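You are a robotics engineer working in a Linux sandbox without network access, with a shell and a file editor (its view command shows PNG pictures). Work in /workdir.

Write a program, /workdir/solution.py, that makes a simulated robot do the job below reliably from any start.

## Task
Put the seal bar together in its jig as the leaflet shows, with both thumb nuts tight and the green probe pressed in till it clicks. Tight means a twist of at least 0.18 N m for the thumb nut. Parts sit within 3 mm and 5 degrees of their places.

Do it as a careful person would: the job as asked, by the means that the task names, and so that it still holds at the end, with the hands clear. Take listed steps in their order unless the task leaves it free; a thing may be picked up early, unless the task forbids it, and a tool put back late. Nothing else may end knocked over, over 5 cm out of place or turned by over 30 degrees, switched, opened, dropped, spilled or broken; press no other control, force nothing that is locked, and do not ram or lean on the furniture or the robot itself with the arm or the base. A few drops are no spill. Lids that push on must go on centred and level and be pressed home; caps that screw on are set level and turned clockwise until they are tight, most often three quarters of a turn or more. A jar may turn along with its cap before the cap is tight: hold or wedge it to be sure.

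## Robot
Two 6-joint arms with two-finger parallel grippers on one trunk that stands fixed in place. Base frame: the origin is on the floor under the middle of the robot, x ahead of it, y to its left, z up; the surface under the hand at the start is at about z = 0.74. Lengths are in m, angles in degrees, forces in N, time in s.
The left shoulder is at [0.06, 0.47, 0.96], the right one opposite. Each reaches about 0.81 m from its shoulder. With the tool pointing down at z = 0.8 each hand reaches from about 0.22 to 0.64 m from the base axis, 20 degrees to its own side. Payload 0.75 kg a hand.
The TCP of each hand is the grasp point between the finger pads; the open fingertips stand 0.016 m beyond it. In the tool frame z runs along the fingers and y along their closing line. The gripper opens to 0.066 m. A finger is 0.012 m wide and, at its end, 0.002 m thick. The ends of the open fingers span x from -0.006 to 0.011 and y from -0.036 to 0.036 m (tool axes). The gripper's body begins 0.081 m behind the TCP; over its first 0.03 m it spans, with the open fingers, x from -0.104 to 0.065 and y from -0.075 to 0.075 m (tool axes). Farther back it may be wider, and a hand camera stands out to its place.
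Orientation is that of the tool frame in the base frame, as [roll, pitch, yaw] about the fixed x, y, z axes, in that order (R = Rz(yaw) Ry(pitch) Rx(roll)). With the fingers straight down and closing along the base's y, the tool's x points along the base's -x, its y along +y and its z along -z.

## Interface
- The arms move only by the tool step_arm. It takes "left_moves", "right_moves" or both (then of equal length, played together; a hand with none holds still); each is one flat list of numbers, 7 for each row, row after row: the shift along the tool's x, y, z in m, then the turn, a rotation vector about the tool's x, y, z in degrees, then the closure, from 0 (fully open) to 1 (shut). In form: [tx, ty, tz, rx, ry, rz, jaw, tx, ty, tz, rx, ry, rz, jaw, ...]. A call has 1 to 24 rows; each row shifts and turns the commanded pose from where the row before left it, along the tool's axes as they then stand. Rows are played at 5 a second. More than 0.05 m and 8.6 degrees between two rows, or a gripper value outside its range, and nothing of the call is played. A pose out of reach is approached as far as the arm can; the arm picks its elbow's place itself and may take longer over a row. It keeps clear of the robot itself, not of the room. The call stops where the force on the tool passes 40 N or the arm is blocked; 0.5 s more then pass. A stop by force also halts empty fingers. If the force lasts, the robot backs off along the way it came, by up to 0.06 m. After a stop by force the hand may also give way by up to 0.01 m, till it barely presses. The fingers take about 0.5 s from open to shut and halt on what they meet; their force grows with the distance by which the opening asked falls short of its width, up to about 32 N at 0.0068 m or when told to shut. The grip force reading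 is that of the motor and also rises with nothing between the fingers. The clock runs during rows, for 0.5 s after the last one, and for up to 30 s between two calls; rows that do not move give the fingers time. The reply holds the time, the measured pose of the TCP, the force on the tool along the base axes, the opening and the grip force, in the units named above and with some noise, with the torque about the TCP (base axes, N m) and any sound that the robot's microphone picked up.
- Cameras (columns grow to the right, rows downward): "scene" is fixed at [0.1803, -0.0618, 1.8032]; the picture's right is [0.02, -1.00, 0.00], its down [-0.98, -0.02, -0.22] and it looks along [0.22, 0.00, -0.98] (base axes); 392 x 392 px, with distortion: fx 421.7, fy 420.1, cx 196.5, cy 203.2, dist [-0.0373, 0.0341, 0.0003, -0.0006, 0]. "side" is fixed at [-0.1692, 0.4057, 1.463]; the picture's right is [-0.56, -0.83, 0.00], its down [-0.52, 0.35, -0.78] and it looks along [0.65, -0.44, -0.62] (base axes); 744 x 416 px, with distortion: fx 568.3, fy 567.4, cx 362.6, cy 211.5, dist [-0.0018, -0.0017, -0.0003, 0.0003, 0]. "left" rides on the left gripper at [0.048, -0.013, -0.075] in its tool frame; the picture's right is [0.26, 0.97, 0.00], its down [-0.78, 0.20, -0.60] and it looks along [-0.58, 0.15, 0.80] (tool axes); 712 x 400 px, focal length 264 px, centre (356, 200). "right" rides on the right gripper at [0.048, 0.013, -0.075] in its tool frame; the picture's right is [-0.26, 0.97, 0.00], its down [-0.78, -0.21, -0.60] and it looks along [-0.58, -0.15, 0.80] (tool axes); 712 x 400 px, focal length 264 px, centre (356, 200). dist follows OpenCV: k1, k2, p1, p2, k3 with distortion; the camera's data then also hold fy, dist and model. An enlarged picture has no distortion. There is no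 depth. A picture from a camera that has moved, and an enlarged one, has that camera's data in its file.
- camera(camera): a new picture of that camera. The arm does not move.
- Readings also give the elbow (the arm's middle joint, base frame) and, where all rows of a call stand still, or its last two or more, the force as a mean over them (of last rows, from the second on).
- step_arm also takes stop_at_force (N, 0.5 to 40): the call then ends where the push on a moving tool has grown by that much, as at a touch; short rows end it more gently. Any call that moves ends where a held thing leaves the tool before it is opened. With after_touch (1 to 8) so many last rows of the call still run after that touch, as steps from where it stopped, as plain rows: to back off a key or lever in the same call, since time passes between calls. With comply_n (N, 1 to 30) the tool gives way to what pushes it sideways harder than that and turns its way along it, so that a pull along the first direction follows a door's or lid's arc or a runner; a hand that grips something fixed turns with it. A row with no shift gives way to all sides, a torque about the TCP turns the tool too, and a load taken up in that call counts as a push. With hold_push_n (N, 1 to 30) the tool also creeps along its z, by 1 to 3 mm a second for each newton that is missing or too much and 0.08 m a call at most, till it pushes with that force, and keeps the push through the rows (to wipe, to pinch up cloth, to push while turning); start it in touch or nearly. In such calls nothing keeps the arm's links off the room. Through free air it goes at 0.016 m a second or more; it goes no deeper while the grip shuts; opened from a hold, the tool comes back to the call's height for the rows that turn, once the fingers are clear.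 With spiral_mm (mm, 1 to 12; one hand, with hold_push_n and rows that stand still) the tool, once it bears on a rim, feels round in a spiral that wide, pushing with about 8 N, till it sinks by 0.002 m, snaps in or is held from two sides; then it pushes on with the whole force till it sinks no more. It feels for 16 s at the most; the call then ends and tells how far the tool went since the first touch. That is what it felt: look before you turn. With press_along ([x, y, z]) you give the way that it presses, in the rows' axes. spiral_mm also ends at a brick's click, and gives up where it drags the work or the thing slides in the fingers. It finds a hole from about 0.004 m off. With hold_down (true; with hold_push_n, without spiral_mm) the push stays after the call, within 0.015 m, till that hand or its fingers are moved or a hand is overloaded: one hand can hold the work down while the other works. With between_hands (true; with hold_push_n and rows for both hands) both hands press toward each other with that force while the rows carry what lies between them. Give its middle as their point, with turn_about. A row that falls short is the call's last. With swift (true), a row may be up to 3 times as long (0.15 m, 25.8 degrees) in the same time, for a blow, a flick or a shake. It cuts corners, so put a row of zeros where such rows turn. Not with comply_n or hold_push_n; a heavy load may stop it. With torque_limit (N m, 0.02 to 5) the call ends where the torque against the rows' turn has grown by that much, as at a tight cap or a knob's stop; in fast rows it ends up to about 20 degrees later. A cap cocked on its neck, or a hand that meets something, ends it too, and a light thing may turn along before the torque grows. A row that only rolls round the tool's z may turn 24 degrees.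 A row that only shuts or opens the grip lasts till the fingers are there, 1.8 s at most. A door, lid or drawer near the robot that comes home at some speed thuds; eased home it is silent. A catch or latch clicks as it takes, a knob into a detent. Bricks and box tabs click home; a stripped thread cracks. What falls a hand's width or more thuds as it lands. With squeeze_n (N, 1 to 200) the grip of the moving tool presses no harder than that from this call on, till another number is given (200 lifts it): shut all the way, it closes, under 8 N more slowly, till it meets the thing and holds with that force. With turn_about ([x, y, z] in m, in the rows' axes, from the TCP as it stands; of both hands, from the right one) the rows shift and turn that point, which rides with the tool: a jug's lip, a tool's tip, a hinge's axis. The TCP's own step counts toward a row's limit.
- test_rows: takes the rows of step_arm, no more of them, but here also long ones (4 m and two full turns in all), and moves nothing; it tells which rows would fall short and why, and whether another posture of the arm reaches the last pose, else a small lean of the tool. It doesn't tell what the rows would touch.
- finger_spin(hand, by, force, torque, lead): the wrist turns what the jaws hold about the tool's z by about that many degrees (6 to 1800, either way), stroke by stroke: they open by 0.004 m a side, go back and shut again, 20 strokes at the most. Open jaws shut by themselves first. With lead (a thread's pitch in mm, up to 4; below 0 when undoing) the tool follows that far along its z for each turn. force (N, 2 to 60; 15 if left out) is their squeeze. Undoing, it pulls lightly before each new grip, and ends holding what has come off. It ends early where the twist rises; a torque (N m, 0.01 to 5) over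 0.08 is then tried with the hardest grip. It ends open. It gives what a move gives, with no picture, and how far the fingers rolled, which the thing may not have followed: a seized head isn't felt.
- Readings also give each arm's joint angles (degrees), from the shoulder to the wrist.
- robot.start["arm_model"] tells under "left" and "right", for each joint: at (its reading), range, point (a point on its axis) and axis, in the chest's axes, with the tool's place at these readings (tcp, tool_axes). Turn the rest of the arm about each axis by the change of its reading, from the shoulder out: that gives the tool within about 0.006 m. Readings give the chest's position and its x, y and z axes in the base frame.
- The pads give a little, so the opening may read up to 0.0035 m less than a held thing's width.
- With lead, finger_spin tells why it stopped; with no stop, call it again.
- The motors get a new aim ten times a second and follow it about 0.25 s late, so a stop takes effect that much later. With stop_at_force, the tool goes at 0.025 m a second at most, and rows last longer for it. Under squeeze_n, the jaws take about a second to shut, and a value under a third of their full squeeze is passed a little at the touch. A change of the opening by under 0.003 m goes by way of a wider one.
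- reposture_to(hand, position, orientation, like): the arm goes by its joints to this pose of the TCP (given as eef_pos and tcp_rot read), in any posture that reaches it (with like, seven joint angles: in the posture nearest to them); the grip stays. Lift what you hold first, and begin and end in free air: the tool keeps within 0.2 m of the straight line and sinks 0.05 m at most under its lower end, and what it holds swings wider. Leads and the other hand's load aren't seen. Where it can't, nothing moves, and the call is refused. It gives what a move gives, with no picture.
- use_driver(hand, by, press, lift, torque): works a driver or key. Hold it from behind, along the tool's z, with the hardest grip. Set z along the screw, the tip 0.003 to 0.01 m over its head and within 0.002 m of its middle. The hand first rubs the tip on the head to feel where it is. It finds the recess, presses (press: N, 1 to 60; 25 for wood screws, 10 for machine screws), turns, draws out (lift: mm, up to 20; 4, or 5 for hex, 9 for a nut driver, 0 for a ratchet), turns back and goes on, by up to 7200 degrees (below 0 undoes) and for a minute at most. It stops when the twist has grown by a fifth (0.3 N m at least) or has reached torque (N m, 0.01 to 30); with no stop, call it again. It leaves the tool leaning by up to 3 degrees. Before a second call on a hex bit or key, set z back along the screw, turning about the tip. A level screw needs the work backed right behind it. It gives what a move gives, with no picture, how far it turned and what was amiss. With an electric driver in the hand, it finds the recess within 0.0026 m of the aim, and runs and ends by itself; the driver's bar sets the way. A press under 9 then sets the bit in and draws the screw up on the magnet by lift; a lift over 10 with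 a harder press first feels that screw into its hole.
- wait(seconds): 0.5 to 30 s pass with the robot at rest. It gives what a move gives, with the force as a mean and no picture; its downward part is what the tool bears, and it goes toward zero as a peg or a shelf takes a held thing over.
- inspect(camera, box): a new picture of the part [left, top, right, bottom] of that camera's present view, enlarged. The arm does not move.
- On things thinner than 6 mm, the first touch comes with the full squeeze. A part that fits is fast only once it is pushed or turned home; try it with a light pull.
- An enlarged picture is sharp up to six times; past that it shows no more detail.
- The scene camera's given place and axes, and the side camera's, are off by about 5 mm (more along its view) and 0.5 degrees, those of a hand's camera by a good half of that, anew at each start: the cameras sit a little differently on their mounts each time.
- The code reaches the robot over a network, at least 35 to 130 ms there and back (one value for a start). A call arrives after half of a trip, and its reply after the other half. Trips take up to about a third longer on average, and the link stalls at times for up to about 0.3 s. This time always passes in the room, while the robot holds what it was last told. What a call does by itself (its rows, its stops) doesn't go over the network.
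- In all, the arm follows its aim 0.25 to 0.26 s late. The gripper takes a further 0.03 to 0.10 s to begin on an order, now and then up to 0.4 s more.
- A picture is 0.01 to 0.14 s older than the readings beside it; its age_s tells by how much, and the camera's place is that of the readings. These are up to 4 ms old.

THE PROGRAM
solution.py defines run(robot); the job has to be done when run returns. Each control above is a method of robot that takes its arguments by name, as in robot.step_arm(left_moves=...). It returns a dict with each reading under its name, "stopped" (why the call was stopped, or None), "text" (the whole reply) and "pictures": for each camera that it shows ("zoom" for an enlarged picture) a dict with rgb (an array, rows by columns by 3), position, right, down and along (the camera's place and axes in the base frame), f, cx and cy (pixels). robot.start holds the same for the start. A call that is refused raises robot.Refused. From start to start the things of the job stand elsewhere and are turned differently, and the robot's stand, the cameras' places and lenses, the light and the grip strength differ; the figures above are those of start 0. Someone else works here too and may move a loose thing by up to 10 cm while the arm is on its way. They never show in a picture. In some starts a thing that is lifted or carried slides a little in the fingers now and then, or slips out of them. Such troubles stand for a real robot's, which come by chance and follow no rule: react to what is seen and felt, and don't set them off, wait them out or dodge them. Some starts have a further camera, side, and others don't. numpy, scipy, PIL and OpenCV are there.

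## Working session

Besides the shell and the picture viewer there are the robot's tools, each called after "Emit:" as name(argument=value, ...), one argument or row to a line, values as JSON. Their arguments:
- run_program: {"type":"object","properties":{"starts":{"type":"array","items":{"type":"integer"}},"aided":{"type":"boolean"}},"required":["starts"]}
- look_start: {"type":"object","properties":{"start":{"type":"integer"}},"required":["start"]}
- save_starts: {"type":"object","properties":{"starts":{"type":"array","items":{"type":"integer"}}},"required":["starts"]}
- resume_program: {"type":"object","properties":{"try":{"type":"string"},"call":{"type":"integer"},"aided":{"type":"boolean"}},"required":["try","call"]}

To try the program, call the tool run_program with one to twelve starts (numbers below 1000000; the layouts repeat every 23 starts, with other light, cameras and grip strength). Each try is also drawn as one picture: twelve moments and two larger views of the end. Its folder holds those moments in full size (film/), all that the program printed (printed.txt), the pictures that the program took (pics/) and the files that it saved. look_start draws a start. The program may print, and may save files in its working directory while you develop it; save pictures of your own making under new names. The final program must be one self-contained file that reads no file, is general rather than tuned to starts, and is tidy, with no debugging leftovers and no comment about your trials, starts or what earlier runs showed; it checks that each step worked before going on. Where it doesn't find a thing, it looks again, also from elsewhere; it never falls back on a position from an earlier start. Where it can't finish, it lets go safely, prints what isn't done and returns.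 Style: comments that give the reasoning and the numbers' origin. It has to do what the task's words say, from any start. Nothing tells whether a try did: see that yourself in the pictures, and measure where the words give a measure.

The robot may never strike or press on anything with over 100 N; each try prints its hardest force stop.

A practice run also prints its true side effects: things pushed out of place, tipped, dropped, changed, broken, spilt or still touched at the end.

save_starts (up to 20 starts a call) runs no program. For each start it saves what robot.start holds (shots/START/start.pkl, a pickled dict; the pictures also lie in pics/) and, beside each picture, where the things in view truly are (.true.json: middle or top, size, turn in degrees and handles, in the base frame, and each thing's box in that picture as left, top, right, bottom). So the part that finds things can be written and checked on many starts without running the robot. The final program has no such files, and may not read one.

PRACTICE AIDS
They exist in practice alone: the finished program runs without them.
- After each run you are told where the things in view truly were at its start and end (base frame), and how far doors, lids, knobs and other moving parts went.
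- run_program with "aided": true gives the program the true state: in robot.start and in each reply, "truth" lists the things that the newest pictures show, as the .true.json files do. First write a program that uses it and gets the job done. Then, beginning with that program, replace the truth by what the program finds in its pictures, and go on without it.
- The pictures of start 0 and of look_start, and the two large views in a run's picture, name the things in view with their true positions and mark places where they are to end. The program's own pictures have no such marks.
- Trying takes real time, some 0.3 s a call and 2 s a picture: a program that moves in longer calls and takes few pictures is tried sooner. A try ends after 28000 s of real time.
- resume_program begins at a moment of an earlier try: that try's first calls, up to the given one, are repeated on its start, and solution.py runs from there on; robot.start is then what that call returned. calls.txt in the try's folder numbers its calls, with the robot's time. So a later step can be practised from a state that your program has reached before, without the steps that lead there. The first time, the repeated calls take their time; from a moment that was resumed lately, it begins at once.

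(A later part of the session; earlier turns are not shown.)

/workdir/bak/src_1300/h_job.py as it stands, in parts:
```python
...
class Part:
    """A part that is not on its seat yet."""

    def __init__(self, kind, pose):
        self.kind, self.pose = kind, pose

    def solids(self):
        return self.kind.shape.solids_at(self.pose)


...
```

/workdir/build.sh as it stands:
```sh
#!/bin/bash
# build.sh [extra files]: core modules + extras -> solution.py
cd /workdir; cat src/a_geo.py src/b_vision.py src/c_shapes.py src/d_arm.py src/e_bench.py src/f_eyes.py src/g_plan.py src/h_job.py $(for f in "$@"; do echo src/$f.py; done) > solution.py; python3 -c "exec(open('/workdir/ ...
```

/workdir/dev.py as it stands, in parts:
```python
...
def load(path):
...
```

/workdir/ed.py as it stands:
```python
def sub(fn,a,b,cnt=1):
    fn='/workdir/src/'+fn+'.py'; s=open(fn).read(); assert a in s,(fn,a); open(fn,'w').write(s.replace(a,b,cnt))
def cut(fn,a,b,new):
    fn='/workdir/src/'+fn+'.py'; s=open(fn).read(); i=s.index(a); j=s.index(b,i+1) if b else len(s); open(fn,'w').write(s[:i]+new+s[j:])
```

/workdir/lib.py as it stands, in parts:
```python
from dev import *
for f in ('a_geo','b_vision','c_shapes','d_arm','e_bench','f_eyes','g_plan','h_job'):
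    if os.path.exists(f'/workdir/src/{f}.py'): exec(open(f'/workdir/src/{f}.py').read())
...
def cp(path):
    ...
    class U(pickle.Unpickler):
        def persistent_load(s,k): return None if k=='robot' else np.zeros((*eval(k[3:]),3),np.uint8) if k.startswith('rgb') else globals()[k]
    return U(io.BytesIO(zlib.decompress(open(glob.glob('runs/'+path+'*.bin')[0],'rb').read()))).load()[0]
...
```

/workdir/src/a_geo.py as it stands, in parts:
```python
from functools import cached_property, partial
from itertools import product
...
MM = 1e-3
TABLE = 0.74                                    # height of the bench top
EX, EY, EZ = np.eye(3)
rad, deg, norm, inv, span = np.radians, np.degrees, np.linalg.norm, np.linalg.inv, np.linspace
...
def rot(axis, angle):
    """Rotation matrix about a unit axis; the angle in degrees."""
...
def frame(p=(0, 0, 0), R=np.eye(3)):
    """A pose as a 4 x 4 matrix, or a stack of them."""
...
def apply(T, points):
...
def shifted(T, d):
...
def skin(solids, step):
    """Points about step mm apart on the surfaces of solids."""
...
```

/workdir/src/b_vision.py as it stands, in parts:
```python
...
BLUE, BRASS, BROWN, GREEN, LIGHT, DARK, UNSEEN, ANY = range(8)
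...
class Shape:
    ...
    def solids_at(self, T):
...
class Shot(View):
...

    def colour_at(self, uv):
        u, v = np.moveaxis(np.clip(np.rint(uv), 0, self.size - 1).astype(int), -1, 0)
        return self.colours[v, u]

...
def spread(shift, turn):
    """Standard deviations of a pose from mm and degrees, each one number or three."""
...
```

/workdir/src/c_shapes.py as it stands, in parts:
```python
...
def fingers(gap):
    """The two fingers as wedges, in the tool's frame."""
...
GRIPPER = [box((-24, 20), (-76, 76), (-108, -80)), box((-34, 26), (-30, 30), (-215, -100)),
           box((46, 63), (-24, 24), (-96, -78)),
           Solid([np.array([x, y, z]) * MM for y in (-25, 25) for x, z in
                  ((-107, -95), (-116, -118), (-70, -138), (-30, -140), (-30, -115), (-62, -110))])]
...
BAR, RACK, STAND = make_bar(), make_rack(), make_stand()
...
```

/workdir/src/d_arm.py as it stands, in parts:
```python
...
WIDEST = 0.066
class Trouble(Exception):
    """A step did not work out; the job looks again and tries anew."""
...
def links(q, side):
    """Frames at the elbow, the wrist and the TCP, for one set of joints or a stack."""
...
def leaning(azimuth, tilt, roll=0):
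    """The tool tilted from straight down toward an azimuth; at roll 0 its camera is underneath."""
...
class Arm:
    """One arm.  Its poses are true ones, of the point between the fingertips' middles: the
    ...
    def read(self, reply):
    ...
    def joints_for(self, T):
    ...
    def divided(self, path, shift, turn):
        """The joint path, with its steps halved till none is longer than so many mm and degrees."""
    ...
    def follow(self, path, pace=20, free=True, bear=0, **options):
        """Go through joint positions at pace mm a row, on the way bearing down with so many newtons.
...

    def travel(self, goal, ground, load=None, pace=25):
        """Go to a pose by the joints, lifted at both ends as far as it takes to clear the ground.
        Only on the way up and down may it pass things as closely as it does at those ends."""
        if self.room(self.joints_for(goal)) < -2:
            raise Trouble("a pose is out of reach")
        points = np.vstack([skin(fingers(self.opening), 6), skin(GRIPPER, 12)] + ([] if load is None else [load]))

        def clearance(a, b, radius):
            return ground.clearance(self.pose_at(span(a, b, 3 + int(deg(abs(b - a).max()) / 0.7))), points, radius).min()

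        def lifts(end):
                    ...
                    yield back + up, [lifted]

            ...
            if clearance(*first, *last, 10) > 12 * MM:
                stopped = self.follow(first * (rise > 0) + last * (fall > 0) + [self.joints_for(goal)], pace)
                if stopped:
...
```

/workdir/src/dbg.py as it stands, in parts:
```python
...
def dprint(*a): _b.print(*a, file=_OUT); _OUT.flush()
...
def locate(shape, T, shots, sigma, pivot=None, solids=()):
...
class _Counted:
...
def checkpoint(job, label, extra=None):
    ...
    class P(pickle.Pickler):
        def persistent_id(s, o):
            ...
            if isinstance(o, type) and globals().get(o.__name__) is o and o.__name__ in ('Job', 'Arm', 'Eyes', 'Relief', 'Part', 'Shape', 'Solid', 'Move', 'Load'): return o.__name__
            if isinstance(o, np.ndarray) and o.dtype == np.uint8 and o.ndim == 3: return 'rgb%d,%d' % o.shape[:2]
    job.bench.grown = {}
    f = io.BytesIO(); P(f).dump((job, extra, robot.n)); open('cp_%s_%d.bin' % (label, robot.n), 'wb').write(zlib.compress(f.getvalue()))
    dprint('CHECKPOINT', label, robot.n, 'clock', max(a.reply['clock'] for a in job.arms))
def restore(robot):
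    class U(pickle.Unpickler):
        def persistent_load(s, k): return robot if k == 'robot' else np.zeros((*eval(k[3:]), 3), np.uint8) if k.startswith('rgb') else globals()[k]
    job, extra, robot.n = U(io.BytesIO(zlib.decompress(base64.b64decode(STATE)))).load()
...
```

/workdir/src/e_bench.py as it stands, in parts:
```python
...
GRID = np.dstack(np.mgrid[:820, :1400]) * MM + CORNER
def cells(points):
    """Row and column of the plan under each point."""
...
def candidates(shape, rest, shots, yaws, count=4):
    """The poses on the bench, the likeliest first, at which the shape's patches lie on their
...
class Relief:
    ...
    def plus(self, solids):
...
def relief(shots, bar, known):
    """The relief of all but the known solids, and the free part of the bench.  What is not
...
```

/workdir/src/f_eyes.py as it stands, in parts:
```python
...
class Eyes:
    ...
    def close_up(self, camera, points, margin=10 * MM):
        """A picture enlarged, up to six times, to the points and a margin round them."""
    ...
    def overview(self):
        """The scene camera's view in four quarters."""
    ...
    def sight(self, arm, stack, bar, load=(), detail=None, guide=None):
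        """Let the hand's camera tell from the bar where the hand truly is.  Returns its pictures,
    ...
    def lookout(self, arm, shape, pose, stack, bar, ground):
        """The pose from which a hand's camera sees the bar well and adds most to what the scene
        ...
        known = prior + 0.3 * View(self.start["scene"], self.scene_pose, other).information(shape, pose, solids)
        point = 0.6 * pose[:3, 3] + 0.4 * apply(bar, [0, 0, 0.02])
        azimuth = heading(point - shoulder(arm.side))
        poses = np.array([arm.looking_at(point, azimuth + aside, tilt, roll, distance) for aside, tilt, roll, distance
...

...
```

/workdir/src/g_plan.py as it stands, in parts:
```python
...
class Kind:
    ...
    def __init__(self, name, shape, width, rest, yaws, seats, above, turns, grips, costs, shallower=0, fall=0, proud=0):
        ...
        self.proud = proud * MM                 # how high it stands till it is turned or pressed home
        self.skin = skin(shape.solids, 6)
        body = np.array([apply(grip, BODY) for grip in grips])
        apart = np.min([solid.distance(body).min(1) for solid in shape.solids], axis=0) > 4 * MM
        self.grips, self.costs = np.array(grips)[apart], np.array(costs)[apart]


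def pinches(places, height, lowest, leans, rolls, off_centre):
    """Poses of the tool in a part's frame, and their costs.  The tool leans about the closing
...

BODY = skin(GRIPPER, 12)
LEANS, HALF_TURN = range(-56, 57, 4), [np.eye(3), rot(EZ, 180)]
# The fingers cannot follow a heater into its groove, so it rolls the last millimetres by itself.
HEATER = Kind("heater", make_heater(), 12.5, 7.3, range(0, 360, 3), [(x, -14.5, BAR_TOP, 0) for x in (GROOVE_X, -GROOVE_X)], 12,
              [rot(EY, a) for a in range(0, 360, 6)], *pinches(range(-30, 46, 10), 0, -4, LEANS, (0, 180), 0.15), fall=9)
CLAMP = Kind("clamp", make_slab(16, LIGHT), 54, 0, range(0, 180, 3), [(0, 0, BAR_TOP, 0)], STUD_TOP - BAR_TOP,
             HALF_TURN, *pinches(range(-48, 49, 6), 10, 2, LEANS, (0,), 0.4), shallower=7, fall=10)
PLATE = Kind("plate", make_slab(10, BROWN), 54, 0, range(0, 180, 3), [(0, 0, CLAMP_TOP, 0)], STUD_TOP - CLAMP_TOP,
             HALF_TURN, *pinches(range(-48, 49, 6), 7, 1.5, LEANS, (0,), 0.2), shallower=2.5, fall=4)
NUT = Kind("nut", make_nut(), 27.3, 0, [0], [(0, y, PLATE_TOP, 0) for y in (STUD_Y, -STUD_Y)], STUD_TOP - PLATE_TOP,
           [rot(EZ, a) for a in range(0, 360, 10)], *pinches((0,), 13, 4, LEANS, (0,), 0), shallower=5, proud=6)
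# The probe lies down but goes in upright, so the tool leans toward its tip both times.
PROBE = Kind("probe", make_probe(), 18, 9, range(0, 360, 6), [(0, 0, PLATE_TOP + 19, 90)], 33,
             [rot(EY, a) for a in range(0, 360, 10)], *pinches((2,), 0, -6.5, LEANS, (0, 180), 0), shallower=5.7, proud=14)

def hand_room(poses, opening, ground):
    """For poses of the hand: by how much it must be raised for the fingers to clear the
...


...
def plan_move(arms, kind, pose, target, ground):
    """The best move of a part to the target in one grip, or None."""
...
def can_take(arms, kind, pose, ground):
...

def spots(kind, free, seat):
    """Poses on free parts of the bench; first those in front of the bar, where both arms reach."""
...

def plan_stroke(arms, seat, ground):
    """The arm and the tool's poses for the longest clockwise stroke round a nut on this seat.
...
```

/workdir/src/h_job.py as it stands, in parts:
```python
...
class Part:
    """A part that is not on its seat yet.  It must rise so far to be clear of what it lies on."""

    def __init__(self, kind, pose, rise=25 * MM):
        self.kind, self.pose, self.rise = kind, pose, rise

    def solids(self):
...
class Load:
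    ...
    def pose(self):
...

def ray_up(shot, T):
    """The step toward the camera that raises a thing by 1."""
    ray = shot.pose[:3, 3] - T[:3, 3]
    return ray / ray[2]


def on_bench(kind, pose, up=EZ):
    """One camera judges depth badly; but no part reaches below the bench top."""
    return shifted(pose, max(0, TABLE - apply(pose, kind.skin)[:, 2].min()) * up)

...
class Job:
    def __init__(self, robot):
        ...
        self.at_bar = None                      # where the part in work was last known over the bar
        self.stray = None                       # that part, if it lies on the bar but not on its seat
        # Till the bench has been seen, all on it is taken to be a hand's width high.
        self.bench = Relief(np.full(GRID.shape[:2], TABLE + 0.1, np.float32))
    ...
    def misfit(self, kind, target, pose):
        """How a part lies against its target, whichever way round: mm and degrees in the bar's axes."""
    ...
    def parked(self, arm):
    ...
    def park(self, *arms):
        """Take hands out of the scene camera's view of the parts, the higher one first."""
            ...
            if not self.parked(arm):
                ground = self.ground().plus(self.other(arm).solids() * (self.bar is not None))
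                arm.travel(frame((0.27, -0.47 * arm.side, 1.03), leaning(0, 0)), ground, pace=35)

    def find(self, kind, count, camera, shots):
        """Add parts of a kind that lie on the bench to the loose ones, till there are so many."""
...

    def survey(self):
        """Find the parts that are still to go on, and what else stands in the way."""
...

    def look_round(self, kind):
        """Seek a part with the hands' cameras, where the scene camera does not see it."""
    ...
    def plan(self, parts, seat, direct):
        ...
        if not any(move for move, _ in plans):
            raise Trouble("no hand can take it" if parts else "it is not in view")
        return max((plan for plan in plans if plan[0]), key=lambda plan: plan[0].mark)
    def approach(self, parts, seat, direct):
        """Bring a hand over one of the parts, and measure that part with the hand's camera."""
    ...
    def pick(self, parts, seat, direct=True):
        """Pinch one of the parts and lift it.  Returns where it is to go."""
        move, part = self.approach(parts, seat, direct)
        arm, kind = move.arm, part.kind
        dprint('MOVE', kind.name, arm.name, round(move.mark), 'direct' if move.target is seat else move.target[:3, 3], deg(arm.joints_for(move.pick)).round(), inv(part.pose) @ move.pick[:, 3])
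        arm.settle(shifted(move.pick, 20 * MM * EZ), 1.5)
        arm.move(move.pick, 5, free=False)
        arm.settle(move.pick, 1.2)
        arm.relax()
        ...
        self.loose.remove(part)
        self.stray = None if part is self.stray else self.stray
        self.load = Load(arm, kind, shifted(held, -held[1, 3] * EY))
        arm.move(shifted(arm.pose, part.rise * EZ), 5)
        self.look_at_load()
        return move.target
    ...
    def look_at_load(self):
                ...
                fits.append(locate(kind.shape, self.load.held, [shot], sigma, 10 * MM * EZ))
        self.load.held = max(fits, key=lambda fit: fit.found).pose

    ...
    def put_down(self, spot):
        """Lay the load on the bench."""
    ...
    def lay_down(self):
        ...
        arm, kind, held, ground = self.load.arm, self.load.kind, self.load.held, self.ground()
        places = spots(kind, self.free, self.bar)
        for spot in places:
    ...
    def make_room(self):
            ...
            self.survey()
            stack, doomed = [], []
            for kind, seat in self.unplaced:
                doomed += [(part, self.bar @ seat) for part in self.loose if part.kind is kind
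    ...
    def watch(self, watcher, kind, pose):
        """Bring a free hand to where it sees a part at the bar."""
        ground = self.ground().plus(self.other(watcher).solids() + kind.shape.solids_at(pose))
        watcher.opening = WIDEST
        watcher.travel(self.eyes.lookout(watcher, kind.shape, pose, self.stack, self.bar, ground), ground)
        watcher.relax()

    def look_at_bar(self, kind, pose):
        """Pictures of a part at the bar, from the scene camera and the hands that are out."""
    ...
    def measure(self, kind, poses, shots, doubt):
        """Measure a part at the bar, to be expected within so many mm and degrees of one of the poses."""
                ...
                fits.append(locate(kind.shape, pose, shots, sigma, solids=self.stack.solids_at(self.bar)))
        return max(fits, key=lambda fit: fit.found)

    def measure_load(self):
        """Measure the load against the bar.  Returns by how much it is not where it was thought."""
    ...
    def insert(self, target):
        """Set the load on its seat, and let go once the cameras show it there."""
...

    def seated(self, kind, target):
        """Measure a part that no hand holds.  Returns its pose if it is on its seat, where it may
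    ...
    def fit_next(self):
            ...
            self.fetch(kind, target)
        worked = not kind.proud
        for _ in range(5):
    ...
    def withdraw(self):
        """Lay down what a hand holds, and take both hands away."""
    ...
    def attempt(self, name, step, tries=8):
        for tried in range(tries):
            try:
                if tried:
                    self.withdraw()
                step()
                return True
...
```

View /workdir/v/a.png

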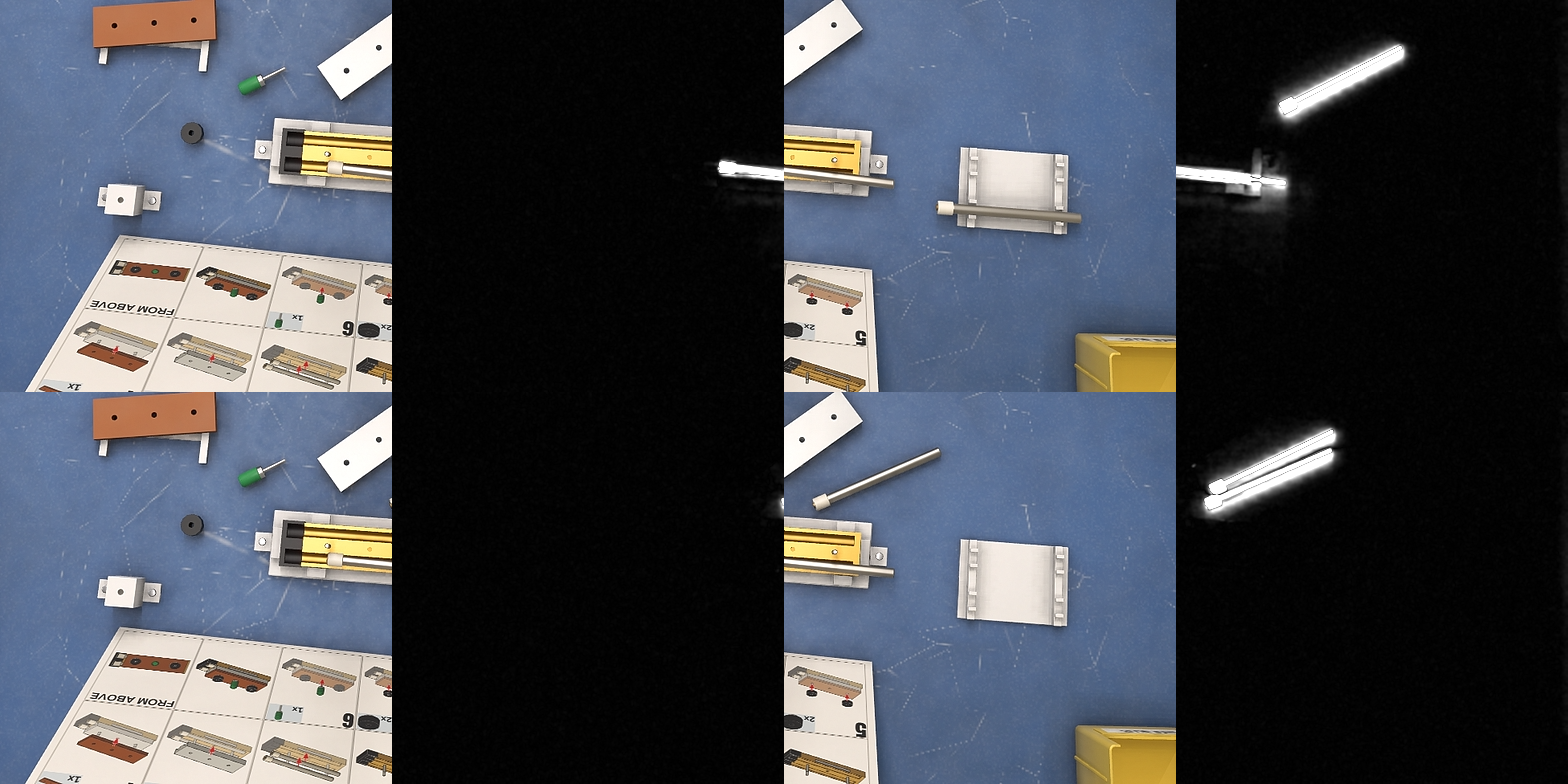

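```bash
cd /workdir; python3 - <<'E'
from ed import *
# ---- vision
sub('a_geo',"from functools","from copy import copy\nfrom functools")
sub('b_vision',"""    def colour_at(self, uv):""","""    def news(self, earlier):
        \"\"\"This shot with all that already showed in an earlier one painted over in the bench's
        blue.  The grain is about one grey level, and soft shadows are up to twenty.\"\"\"
        shot = copy(self)
        shot.colours = np.where(abs(cv2.GaussianBlur(self.rgb - earlier, (0, 0), 1)).max(2) > 22, self.colours, BLUE)
        return shot

    def colour_at(self, uv):""")
# ---- travel beside the other arm
sub('d_arm','''    def travel(self, goal, ground, load=None, pace=25):
        """Go to a pose by the joints, lifted at both ends as far as it takes to clear the ground.
        Only on the way up and down may it pass things as closely as it does at those ends."""
        if self.room(self.joints_for(goal)) < -2:
            raise Trouble("a pose is out of reach")
        points = np.vstack([skin(fingers(self.opening), 6), skin(GRIPPER, 12)] + ([] if load is None else [load]))
''','''    def way_to(self, goal, ground, load):
        """Joint positions that lead to a pose, lifted at both ends as far as it takes to clear the
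        ground.  Only going up and down may the hand pass things as closely as it does at those ends."""
        points = np.vstack([skin(fingers(self.opening), 6), skin(GRIPPER, 12), *load])
''')
cut('d_arm',"                stopped = self.follow(first * (rise > 0)",None,'''                return first * (rise > 0) + last * (fall > 0) + [self.joints_for(goal)]
        return None

    def travel(self, goal, ground, load=(), pace=25, beside=()):
        """Go to a pose with a load of points, if possible passing above the other arm's solids beside it.
        Where it starts under them, the robot itself keeps its arms apart."""
        if self.room(self.joints_for(goal)) < -2:
            raise Trouble("a pose is out of reach")
        way = self.way_to(goal, ground.plus(beside), load) or self.way_to(goal, ground, load)
        stopped = self.follow(way, pace) if way else "there is no clear way for the " + self.name + " hand"
        if stopped:
            raise Trouble(stopped)
''')
sub('h_job','''                ground = self.ground().plus(self.other(arm).solids() * (self.bar is not None))
                arm.travel(frame((0.27, -0.47 * arm.side, 1.03), leaning(0, 0)), ground, pace=35)
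''','''                arm.travel(frame((0.27, -0.47 * arm.side, 1.03), leaning(0, 0)), self.ground(), pace=35,
                           beside=self.other(arm).solids() * (self.bar is not None))
''')
sub('h_job','''        ground = self.ground().plus(self.other(watcher).solids() + kind.shape.solids_at(pose))
        watcher.opening = WIDEST
        watcher.travel(self.eyes.lookout(watcher, kind.shape, pose, self.stack, self.bar, ground), ground)
''','''        ground, other = self.ground().plus(kind.shape.solids_at(pose)), self.other(watcher).solids()
        watcher.opening = WIDEST
        watcher.travel(self.eyes.lookout(watcher, kind.shape, pose, self.stack, self.bar, ground.plus(other)), ground, beside=other)
''')
sub('f_eyes',"        point = 0.6 * pose[:3, 3] + 0.4 * apply(bar, [0, 0, 0.02])\n","""        to_bar = apply(bar, [0, 0, 0.02]) - pose[:3, 3]
        point = pose[:3, 3] + 0.4 * to_bar * (norm(to_bar) < 0.15)
""")
# ---- kinds
sub('g_plan',"""        self.skin = skin(shape.solids, 6)
""","""        self.skin = skin(shape.solids, 6)
        self.middle = (self.skin.min(0) + self.skin.max(0)) / 2
""")
sub('g_plan',"""           [rot(EZ, a) for a in range(0, 360, 10)], *pinches((0,), 13, 4, LEANS, (0,), 0), shallower=5, proud=6)
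""","""           [rot(EZ, a) for a in range(0, 360, 10)], *nut_pinches(), shallower=5, proud=6)
""")
sub('g_plan',"""BODY = skin(GRIPPER, 12)
""","""def nut_pinches():
    \"\"\"The grips on a nut's disc from above, and those from below for a nut that has turned over.\"\"\"
    (above, costs), (below, _) = pinches((0,), 13, 4, LEANS, (0,), 0), pinches((0,), 6, 1, LEANS, (0,), 0)
    return above + [frame(19 * MM * EZ, rot(EX, 180)) @ grip for grip in below], 2 * costs


BODY = skin(GRIPPER, 12)
""")
sub('g_plan',"*pinches(range(-30, 46, 10), 0, -4, LEANS, (0, 180), 0.15), fall=9)","*pinches(range(-30, 46, 10), 0, -4, LEANS, (0, 180), 0.15), shallower=1.5, fall=9)")
sub('g_plan',"""def hand_room(""","""def come_to_rest(kind, middle, R, up, ground):
    \"\"\"A part turned by R whose middle is on a line of sight, lowered along it till it touches
    and tipped so that it gets lowest.\"\"\"
    pitches = [0] if kind is NUT else range(-32, 33, 4)
    rolls = range(-48, 49, 8) if kind in (CLAMP, PLATE) else [0]
    turned = np.array([R @ rot(EX, pitch) @ rot(EY, roll) for pitch, roll in product(pitches, rolls)])
    heights = np.full(len(turned), TABLE + 0.13)
    for _ in range(30):
        poses = frame(middle + np.outer(heights - middle[2], up) - turned @ kind.middle, turned)
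        heights -= np.clip(ground.clearance(poses, kind.skin[::1 + len(kind.skin) // 500], -2), 0, 6 * MM)
    return poses[heights.argmin()]


def ways_to_lie(kind, pose, up, ground):
    \"\"\"The poses in which a fallen part may be if it shows at this one.  A nut may also stand
    on its head or its rim, or lean on rim and boss; a rod's two ends are easily confused.\"\"\"
    if kind is NUT:
        turns = [np.eye(3), rot(EX, 180)] + [rot(EZ, yaw) @ rot(EX, tilt) for tilt in (45, 90) for yaw in range(0, 360, 40)]
    else:
        turns = [turn @ pose[:3, :3] for turn in HALF_TURN[:1 if kind in (CLAMP, PLATE) else 2]]
    return [come_to_rest(kind, apply(pose, kind.middle), R, up, ground) for R in turns]


def hand_room(""")
cut('g_plan',"def spots(","def plan_stroke(",'''def spots(kind, pose, free, ground, seat):
    """Poses on free parts of the bench; first the roomy ones in front of the bar, where both arms
    reach.  One grip turns a nut by a quarter at the most, so from its head it is set on its rim."""
    room = cv2.distanceTransform((free & (ground.heights < TABLE + MM)).astype(np.uint8), cv2.DIST_L2, 5) * MM
    rest, yaws = kind.rest, [yaw for yaw in kind.yaws if yaw % 30 == 0]
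    if kind is NUT and pose[2, 2] < -0.5:
        rest, yaws = frame(kind.width / 2 * EZ, rot(EX, 90)), range(0, 360, 30)
    found = []
    for (x, y), yaw in product(GRID[::30, ::30][room[::30, ::30] > 0.02], yaws):
        T = frame((x, y, TABLE), rot(EZ, yaw)) @ rest
        margin = room[cells(apply(T, kind.skin))].min()
        if margin > 8 * MM:
            away = np.hypot(x - min(0.4, seat[0, 3] - 0.12), y - 0.5 * seat[1, 3])
            found.append((away + 10 * max(0, 22 * MM - margin), T))
    return [T for _, T in sorted(found, key=lambda spot: spot[0])]


def plan_detour(arms, kind, pose, seat, ground, free):
    """A move to a place on the bench from which some arm can bring the part to its seat."""
    found = []
    for spot in spots(kind, pose, free, ground, seat)[:250] if can_take(arms, kind, pose, ground) else ():
        first = plan_move(arms, kind, pose, spot, ground)
        second = first and plan_move(arms, kind, spot, seat, ground)
        if second:
            found.append((first.mark + second.mark, first))
            if len(found) == 6:
                break
    return max(found, key=lambda f: f[0])[1] if found else None


''')
sub('h_job',"places = spots(kind, self.free, self.bar)","places = spots(kind, self.load.pose, self.free, ground, self.bar)")
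# ---- job
sub('h_job','''    """A part that is not on its seat yet.  It must rise so far to be clear of what it lies on."""

    def __init__(self, kind, pose, rise=25 * MM):
        self.kind, self.pose, self.rise = kind, pose, rise
''','''    """A part that is not on its seat yet."""

    def __init__(self, kind, pose, fallen=False):
        self.kind, self.pose, self.fallen = kind, pose, fallen
''')
sub('h_job','''def ray_up(shot, T):
    """The step toward the camera that raises a thing by 1."""
    ray = shot.pose[:3, 3] - T[:3, 3]
    return ray / ray[2]
''','''def ray_up(shot, T):
    """The step toward the camera that raises a thing by 1."""
    ray = shot.pose[:3, 3] - T[:3, 3]
    return ray / ray[2]


def best(fits):
    return max(fits, key=lambda fit: fit.found * fit.share)
''')
sub('h_job',"""        self.stray = None                       # that part, if it lies on the bar but not on its seat
""","""        self.in_work, self.mishaps = None, 0    # its kind, and how often it has given trouble
        self.hints = []                         # poses in which it has been since
        self.latest = self.earlier = None       # the scene camera's pictures, now and before it was lifted
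""")
cut('h_job',"    def survey(self):","    def look_round(",'''    def find_fallen(self, kind, count, shots):
        """After a mishap a part may lie any way up and on other things.  Seek it where the scene
        has changed, and measure it from two sides unless it lies as parts usually do."""
        usual = [part for part in self.loose if part.kind is kind]
        self.loose = [part for part in self.loose if part.kind is not kind]
        ground, solids = self.ground(), self.solids()
        news = [shot.news(earlier) for shot, earlier in zip(shots, self.earlier)]
        guesses = candidates(kind.shape, kind.rest, news, kind.yaws, 3) + [part.pose for part in usual]
        guesses += candidates(kind.shape, kind.rest, shots, kind.yaws, count + 1) * (len(usual) < count)
        places = [[pose] + ways_to_lie(kind, pose, ray_up(shots[0], pose), ground) for pose in guesses]
        seen = []
        for poses in places + [[pose] for pose in self.hints[-2:]]:
            shot = self.eyes.close_up("scene", apply(poses[-1], kind.skin), 25 * MM)
            sigma = spread((4, 4, 1.5), (3, 3, 12) if kind is NUT else (5, 5, 3))
            seen.append((best(locate(kind.shape, pose, [shot], sigma, apply(pose, kind.middle), solids) for pose in poses), poses, shot))
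        taken = [apply(self.bar @ seat, kind.middle) for seat in kind.seats if all(seat is not s for _, s in self.unplaced)]
        for fit, poses, shot in sorted(seen, key=lambda s: -s[0].found * s[0].share):
            middle = apply(fit.pose, kind.middle)
            if len(taken) == len(kind.seats) or fit.share < (0.25 if kind is PROBE else 0.35):
                break
            if all(norm((middle - other)[:2]) > kind.width for other in taken):
                same = [part for part in usual if abs(self.misfit(kind, part.pose, fit.pose)).max() < 5]
                part = same[0] if same and self.mishaps < 2 else self.examine(kind, [fit.pose] + poses, shot)
                if part:
                    part.fallen = not same
                    self.loose.append(part)
                    taken.append(middle)

    def examine(self, kind, poses, from_above):
        """Measure a part that is in one of these poses, adding a view from the side."""
        arm = self.arms[int(poses[0][1, 3] < self.bar[1, 3])]
        self.watch(arm, kind, poses[0])
        if norm((poses[0] - self.bar)[:3, 3]) < 0.15:
            self.eyes.sight(arm, self.stack, self.bar, kind.shape.solids_at(poses[0]))
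        shots = [self.eyes.close_up(arm.name, apply(poses[0], kind.skin), 25 * MM), from_above]
        self.park(arm)
        sigma, solids = spread((4, 4, 6), (6, 6, 12 if kind is NUT else 3)), self.solids()
        fit = best(locate(kind.shape, pose, shots, sigma, apply(pose, kind.middle), solids) for pose in poses)
        dprint('EXAMINED', kind.name, round(fit.share, 2), fit.found, apply(fit.pose, kind.middle) * 1e3, fit.pose[:3, 1].round(2), fit.pose[:3, 2].round(2))
        if fit.share > 0.4:
            self.hints.append(fit.pose)
            return Part(kind, on_bench(kind, fit.pose))
        return None

    def survey(self):
        """Find the parts that are still to go on, and what else stands in the way."""
        self.park(*self.arms)
        shots = self.eyes.overview()
        self.latest = [shot.rgb for shot in shots]
        self.earlier = self.earlier or self.latest
        self.fixtures = {}
        for shape in RACK, STAND:
            fits = [locate(shape, guess, shots, spread((3, 3, 0.1), (0.1, 0.1, 3)))
                    for guess in candidates(shape, frame(), shots, range(0, 180, 4), 2)]
            if fits and best(fits).share > 0.45:
                self.fixtures[shape] = best(fits).pose
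        kinds, self.loose = [kind for kind, _ in self.unplaced], []
        for kind in dict.fromkeys(kinds):
            self.find(kind, kinds.count(kind), "scene", shots)
        count = kinds.count(self.in_work)
        if count and (self.mishaps or sum(part.kind is self.in_work for part in self.loose) < count):
            self.find_fallen(self.in_work, count, shots)
        self.bench, self.free = relief(shots, self.bar, self.solids())
        dprint('SURVEY', [(p.kind.name + '!' * p.fallen, ((p.pose - self.bar)[:3, 3] / MM).round().tolist()) for p in self.loose])

''')
sub('h_job','''        move, part = self.approach(parts, seat, direct)
        arm, kind = move.arm, part.kind
''','''        self.in_work = parts[0].kind
        move, part = self.approach(parts, seat, direct)
        arm, kind = move.arm, part.kind
''')
sub('h_job','''        arm.move(move.pick, 5, free=False)
''','''        # Someone may have moved it meanwhile, and a finger would land on it.
        shot = self.eyes.close_up(arm.name, apply(part.pose, kind.skin))
        if locate(kind.shape, part.pose, [shot], spread(1.5, 1), solids=self.solids(part)).share < 0.35:
            raise Trouble("it is no longer where it was")
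        arm.move(move.pick, 5, free=False)
''')
sub('h_job','''        self.stray = None if part is self.stray else self.stray
''','''        self.earlier = self.latest
        self.hints += [part.pose] * part.fallen
''')
sub('h_job','''        arm.move(shifted(arm.pose, part.rise * EZ), 5)
''','''        # A part that hangs on a stud must come off it straight.
        lowest = self.ground().clearance(part.pose, kind.skin, 1) if part.fallen else 0
        arm.move(shifted(arm.pose, np.clip(5 * MM - lowest, 25 * MM, 50 * MM) * EZ), 5)
''')
sub('h_job','''            raise Trouble("no hand can take it" if parts else "it is not in view")''','''            raise Trouble("no hand can take it")''')
sub('h_job','''            stack, doomed = [], []
''','''            stack, doomed = [], [(part, self.bar @ part.kind.seats[0]) for part in self.loose if part.fallen]
''')
cut('h_job',"    def seated(self","        worked = not kind.proud",'''    def on_seat(self, kind, target, pose):
        """Only its height tells that a part is off its stud, for sideways one view may err by 3 mm."""
        bounds = (2, 5, 4.5, 4, 4, 1.8) if kind is HEATER else (4.5, 4.5, kind.proud / 2 / MM + 3.5, 4, 4, 3)
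        return (abs(self.misfit(kind, shifted(target, kind.proud / 2 * EZ), pose)) < bounds).all()

    def seated(self, kind, target):
        """Measure a part that no hand holds.  Returns its pose if it is on its seat, where it may
        still stand proud.  Before it is given up, it is looked at from two more sides."""
        expected = [shifted(target, up * EZ) for up in {kind.proud, 0}]
        for look in range(3):
            out = [arm for arm in self.arms if not self.parked(arm)]
            if look or len(out) < 2:
                far = max(out, key=lambda arm: norm((arm.pose - target)[:3, 3]), default=self.arms[int(target[1, 3] < 0)])
                self.watch(self.other(far) if len(out) == 1 else far, kind, expected[0])
            shots = self.look_at_bar(kind, shifted(target, kind.proud / 2 * EZ))
            fit = self.measure(kind, expected, shots, 2)
            dprint('SEATED', kind.name, self.misfit(kind, target, fit.pose).round(1), round(fit.share, 2))
            if fit.share > 0.42 and self.on_seat(kind, target, fit.pose):
                return fit.pose
            fit = best([fit, self.measure(kind, [self.at_bar], shots, 3)])
            if fit.share > 0.55 and look:
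                break
        self.at_bar, self.standing = None, []
        self.hints.append(fit.pose)
        raise Trouble("it is not on its seat")

    def fetch(self, kind):
        """Bring a part to a seat, by way of the bench where one grip will not do.  One that has
        fallen goes first, and stays where it is if it has fallen into a seat."""
        for _ in range(5):
            self.in_work = kind
            self.survey()
            self.look_round(kind)
            parts = [part for part in self.loose if part.kind is kind]
            if not parts:
                raise Trouble("it is not in view")
            for part, (k, (other, seat)) in product(parts, enumerate(self.unplaced)):
                if other is kind and self.on_seat(kind, self.bar @ seat, part.pose):
                    self.unplaced.insert(0, self.unplaced.pop(k))
                    self.loose.remove(part)
                    self.at_bar = part.pose
                    return
            target = self.bar @ self.unplaced[0][1]
            destination = self.pick([part for part in parts if part.fallen] or parts, target)
            if destination is target:
                return self.insert(target)
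            self.put_down(destination)
        raise Trouble("no grip gets it to the bar")

    def fit_next(self):
        """Put the next part on the bar, and work on it till the cameras show it all the way down."""
        if self.at_bar is None:
            self.fetch(self.unplaced[0][0])
        kind, seat = self.unplaced[0]
        target = self.bar @ seat
''')
sub('h_job','''        for tried in range(tries):
            try:
                if tried:
                    self.withdraw()
''','''        self.in_work, self.hints, self.earlier = None, [], None
        for self.mishaps in range(tries):
            try:
                if self.mishaps:
                    self.withdraw()
''')
sub('h_job',"        return max(fits, key=lambda fit: fit.found)\n\n    def measure_load","        return best(fits)\n\n    def measure_load")
sub('h_job',"self.load.held = max(fits, key=lambda fit: fit.found).pose","self.load.held = best(fits).pose")
E
cat >> src/drop.py <<'E'

# ---- development only: forced drops
_carry0 = Job.carry
_DROP = dict(p=None, arm=None, rng=None)
def _carry(self, target):
    if _DROP['p'] is None:
        key = int(abs(sum(self.eyes.robot.start['left_joint angles'])) * 10)
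        _DROP['rng'] = np.random.default_rng(key + DROP_SEED); _DROP['p'] = DROP_P if key % 12 < DROP_SHARE else 0
        dprint('DROPS', _DROP['p'])
    if _DROP['rng'].random() < _DROP['p'] * (1 if self.mishaps == 0 else 0.25): _DROP['arm'], _DROP['width'] = self.load.arm, self.load.kind.width
    try: return _carry0(self, target)
    finally: _DROP['arm'] = None
Job.carry = _carry
_play1 = Arm.play
def _drop_play(self, aims, **k):
    if _DROP['arm'] is not self: return _play1(self, aims, **k)
    _DROP['arm'] = None
    aims = self.divided([self.aim, *aims], 45, 8)[1:]; n = len(aims)
    aims = aims[:int(_DROP['rng'].random() ** 0.8 * n) + 3]; first = max(0, len(aims) - 24); m = len(aims)
    if first: _play1(self, aims[:first])
    aims = aims[first:]
    poses = links(np.vstack([self.aim, aims]), self.side)[2]; steps = inv(poses[:-1]) @ poses[1:]
    jaw = np.ones(len(steps)); jaw[-3:] = max(0, 1 - (_DROP['width'] + 7 * MM) / WIDEST)
    rows = np.c_[steps[:, :3, 3], Rotation.from_matrix(steps[:, :3, :3]).as_rotvec(degrees=True), jaw]
    self.read(self.robot.step_arm(**{self.name + '_moves': rows.ravel().tolist()})); self.aim = aims[-1]
    _play1(self, np.array([self.aim] * 4))
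    dprint('DROPPED at', m, 'of', n, self.pose[:3, 3] * 1e3, self.gap)
    return 'forced drop'
Arm.play = _drop_play
E
python3 - <<'E'
s=open('/workdir/src/dbg.py').read()
s=s.replace("""            if isinstance(o, np.ndarray) and o.dtype == np.uint8 and o.ndim == 3: return 'rgb%d,%d' % o.shape[:2]
""","""            if isinstance(o, np.ndarray) and o.dtype == np.uint8 and o.ndim == 3: return 'rgb%d,%d' % o.shape[:2]
            if isinstance(o, np.ndarray) and o.dtype == np.float32 and o.ndim == 3: return ('jpg', cv2.imencode('.jpg', o.astype(np.uint8), [1, 97])[1].tobytes())
""")
s=s.replace("def persistent_load(s, k): return robot if","def persistent_load(s, k): return cv2.imdecode(np.frombuffer(k[1], np.uint8), 1).astype(np.float32) if isinstance(k, tuple) else robot if")
open('/workdir/src/dbg.py','w').write(s)
s=open('/workdir/lib.py').read()
s=s.replace("def persistent_load(s,k): return None if","def persistent_load(s,k): return cv2.imdecode(np.frombuffer(k[1],np.uint8),1).astype(np.float32) if isinstance(k,tuple) else None if")
open('/workdir/lib.py','w').write(s)
E
echo "DROP_SEED, DROP_P, DROP_SHARE = 0, 0.6, 8" > src/dp.py; ./build.sh dbg dp drop; grep -n "stray\|\.rise" src/h_job.py
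```

```text
587:            # Friction lets the hand stray 5 mm upward, which would lift a nut whose thread has not yet taken.
```

```bash
cd /workdir && ls && wc -l src/*.py && cat build.sh
```

```text
bak
build.sh
dbg.txt
dev.py
dims.py
ed.py
f.sh
g1.py
g10.py
g2.py
g3.py
g4.py
g5.py
g6.py
g7.py
g8.py
g9.py
h1.py
h2.py
h3.py
h4.py
h5.py
h6.py
h7.py
h8.py
h9.py
k1.py
k10.py
k11.py
k2.py
k3.py
k4.py
k5.py
k6.py
k7.py
k8.py
k9.py
lib.py
m1.py
m2.py
m3.py
mont.py
pics
res.sh
runs
shots
show.py
solution.py
src
start0
t1.py
t2.py
t3.py
t4.py
v
   117 src/a_geo.py
   332 src/b_vision.py
   146 src/c_shapes.py
   316 src/d_arm.py
    75 src/dbg.py
     1 src/dp.py
    29 src/drop.py
   106 src/e_bench.py
   115 src/f_eyes.py
   200 src/g_plan.py
   651 src/h_job.py
    66 src/k0.py
     5 src/r0.py
     1 src/state.py
    38 src/x0.py
    18 src/x1.py
    15 src/x2.py
    28 src/x3.py
    35 src/x4.py
    12 src/x5.py
    12 src/x6.py
    46 src/x7.py
    38 src/x8.py
  2402 total
#!/bin/bash
# build.sh [extra files]: core modules + extras -> solution.py
cd /workdir; cat src/a_geo.py src/b_vision.py src/c_shapes.py src/d_arm.py src/e_bench.py src/f_eyes.py src/g_plan.py src/h_job.py $(for f in "$@"; do echo src/$f.py; done) > solution.py; python3 -c "exec(open('/workdir/solution.py').read())"
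```

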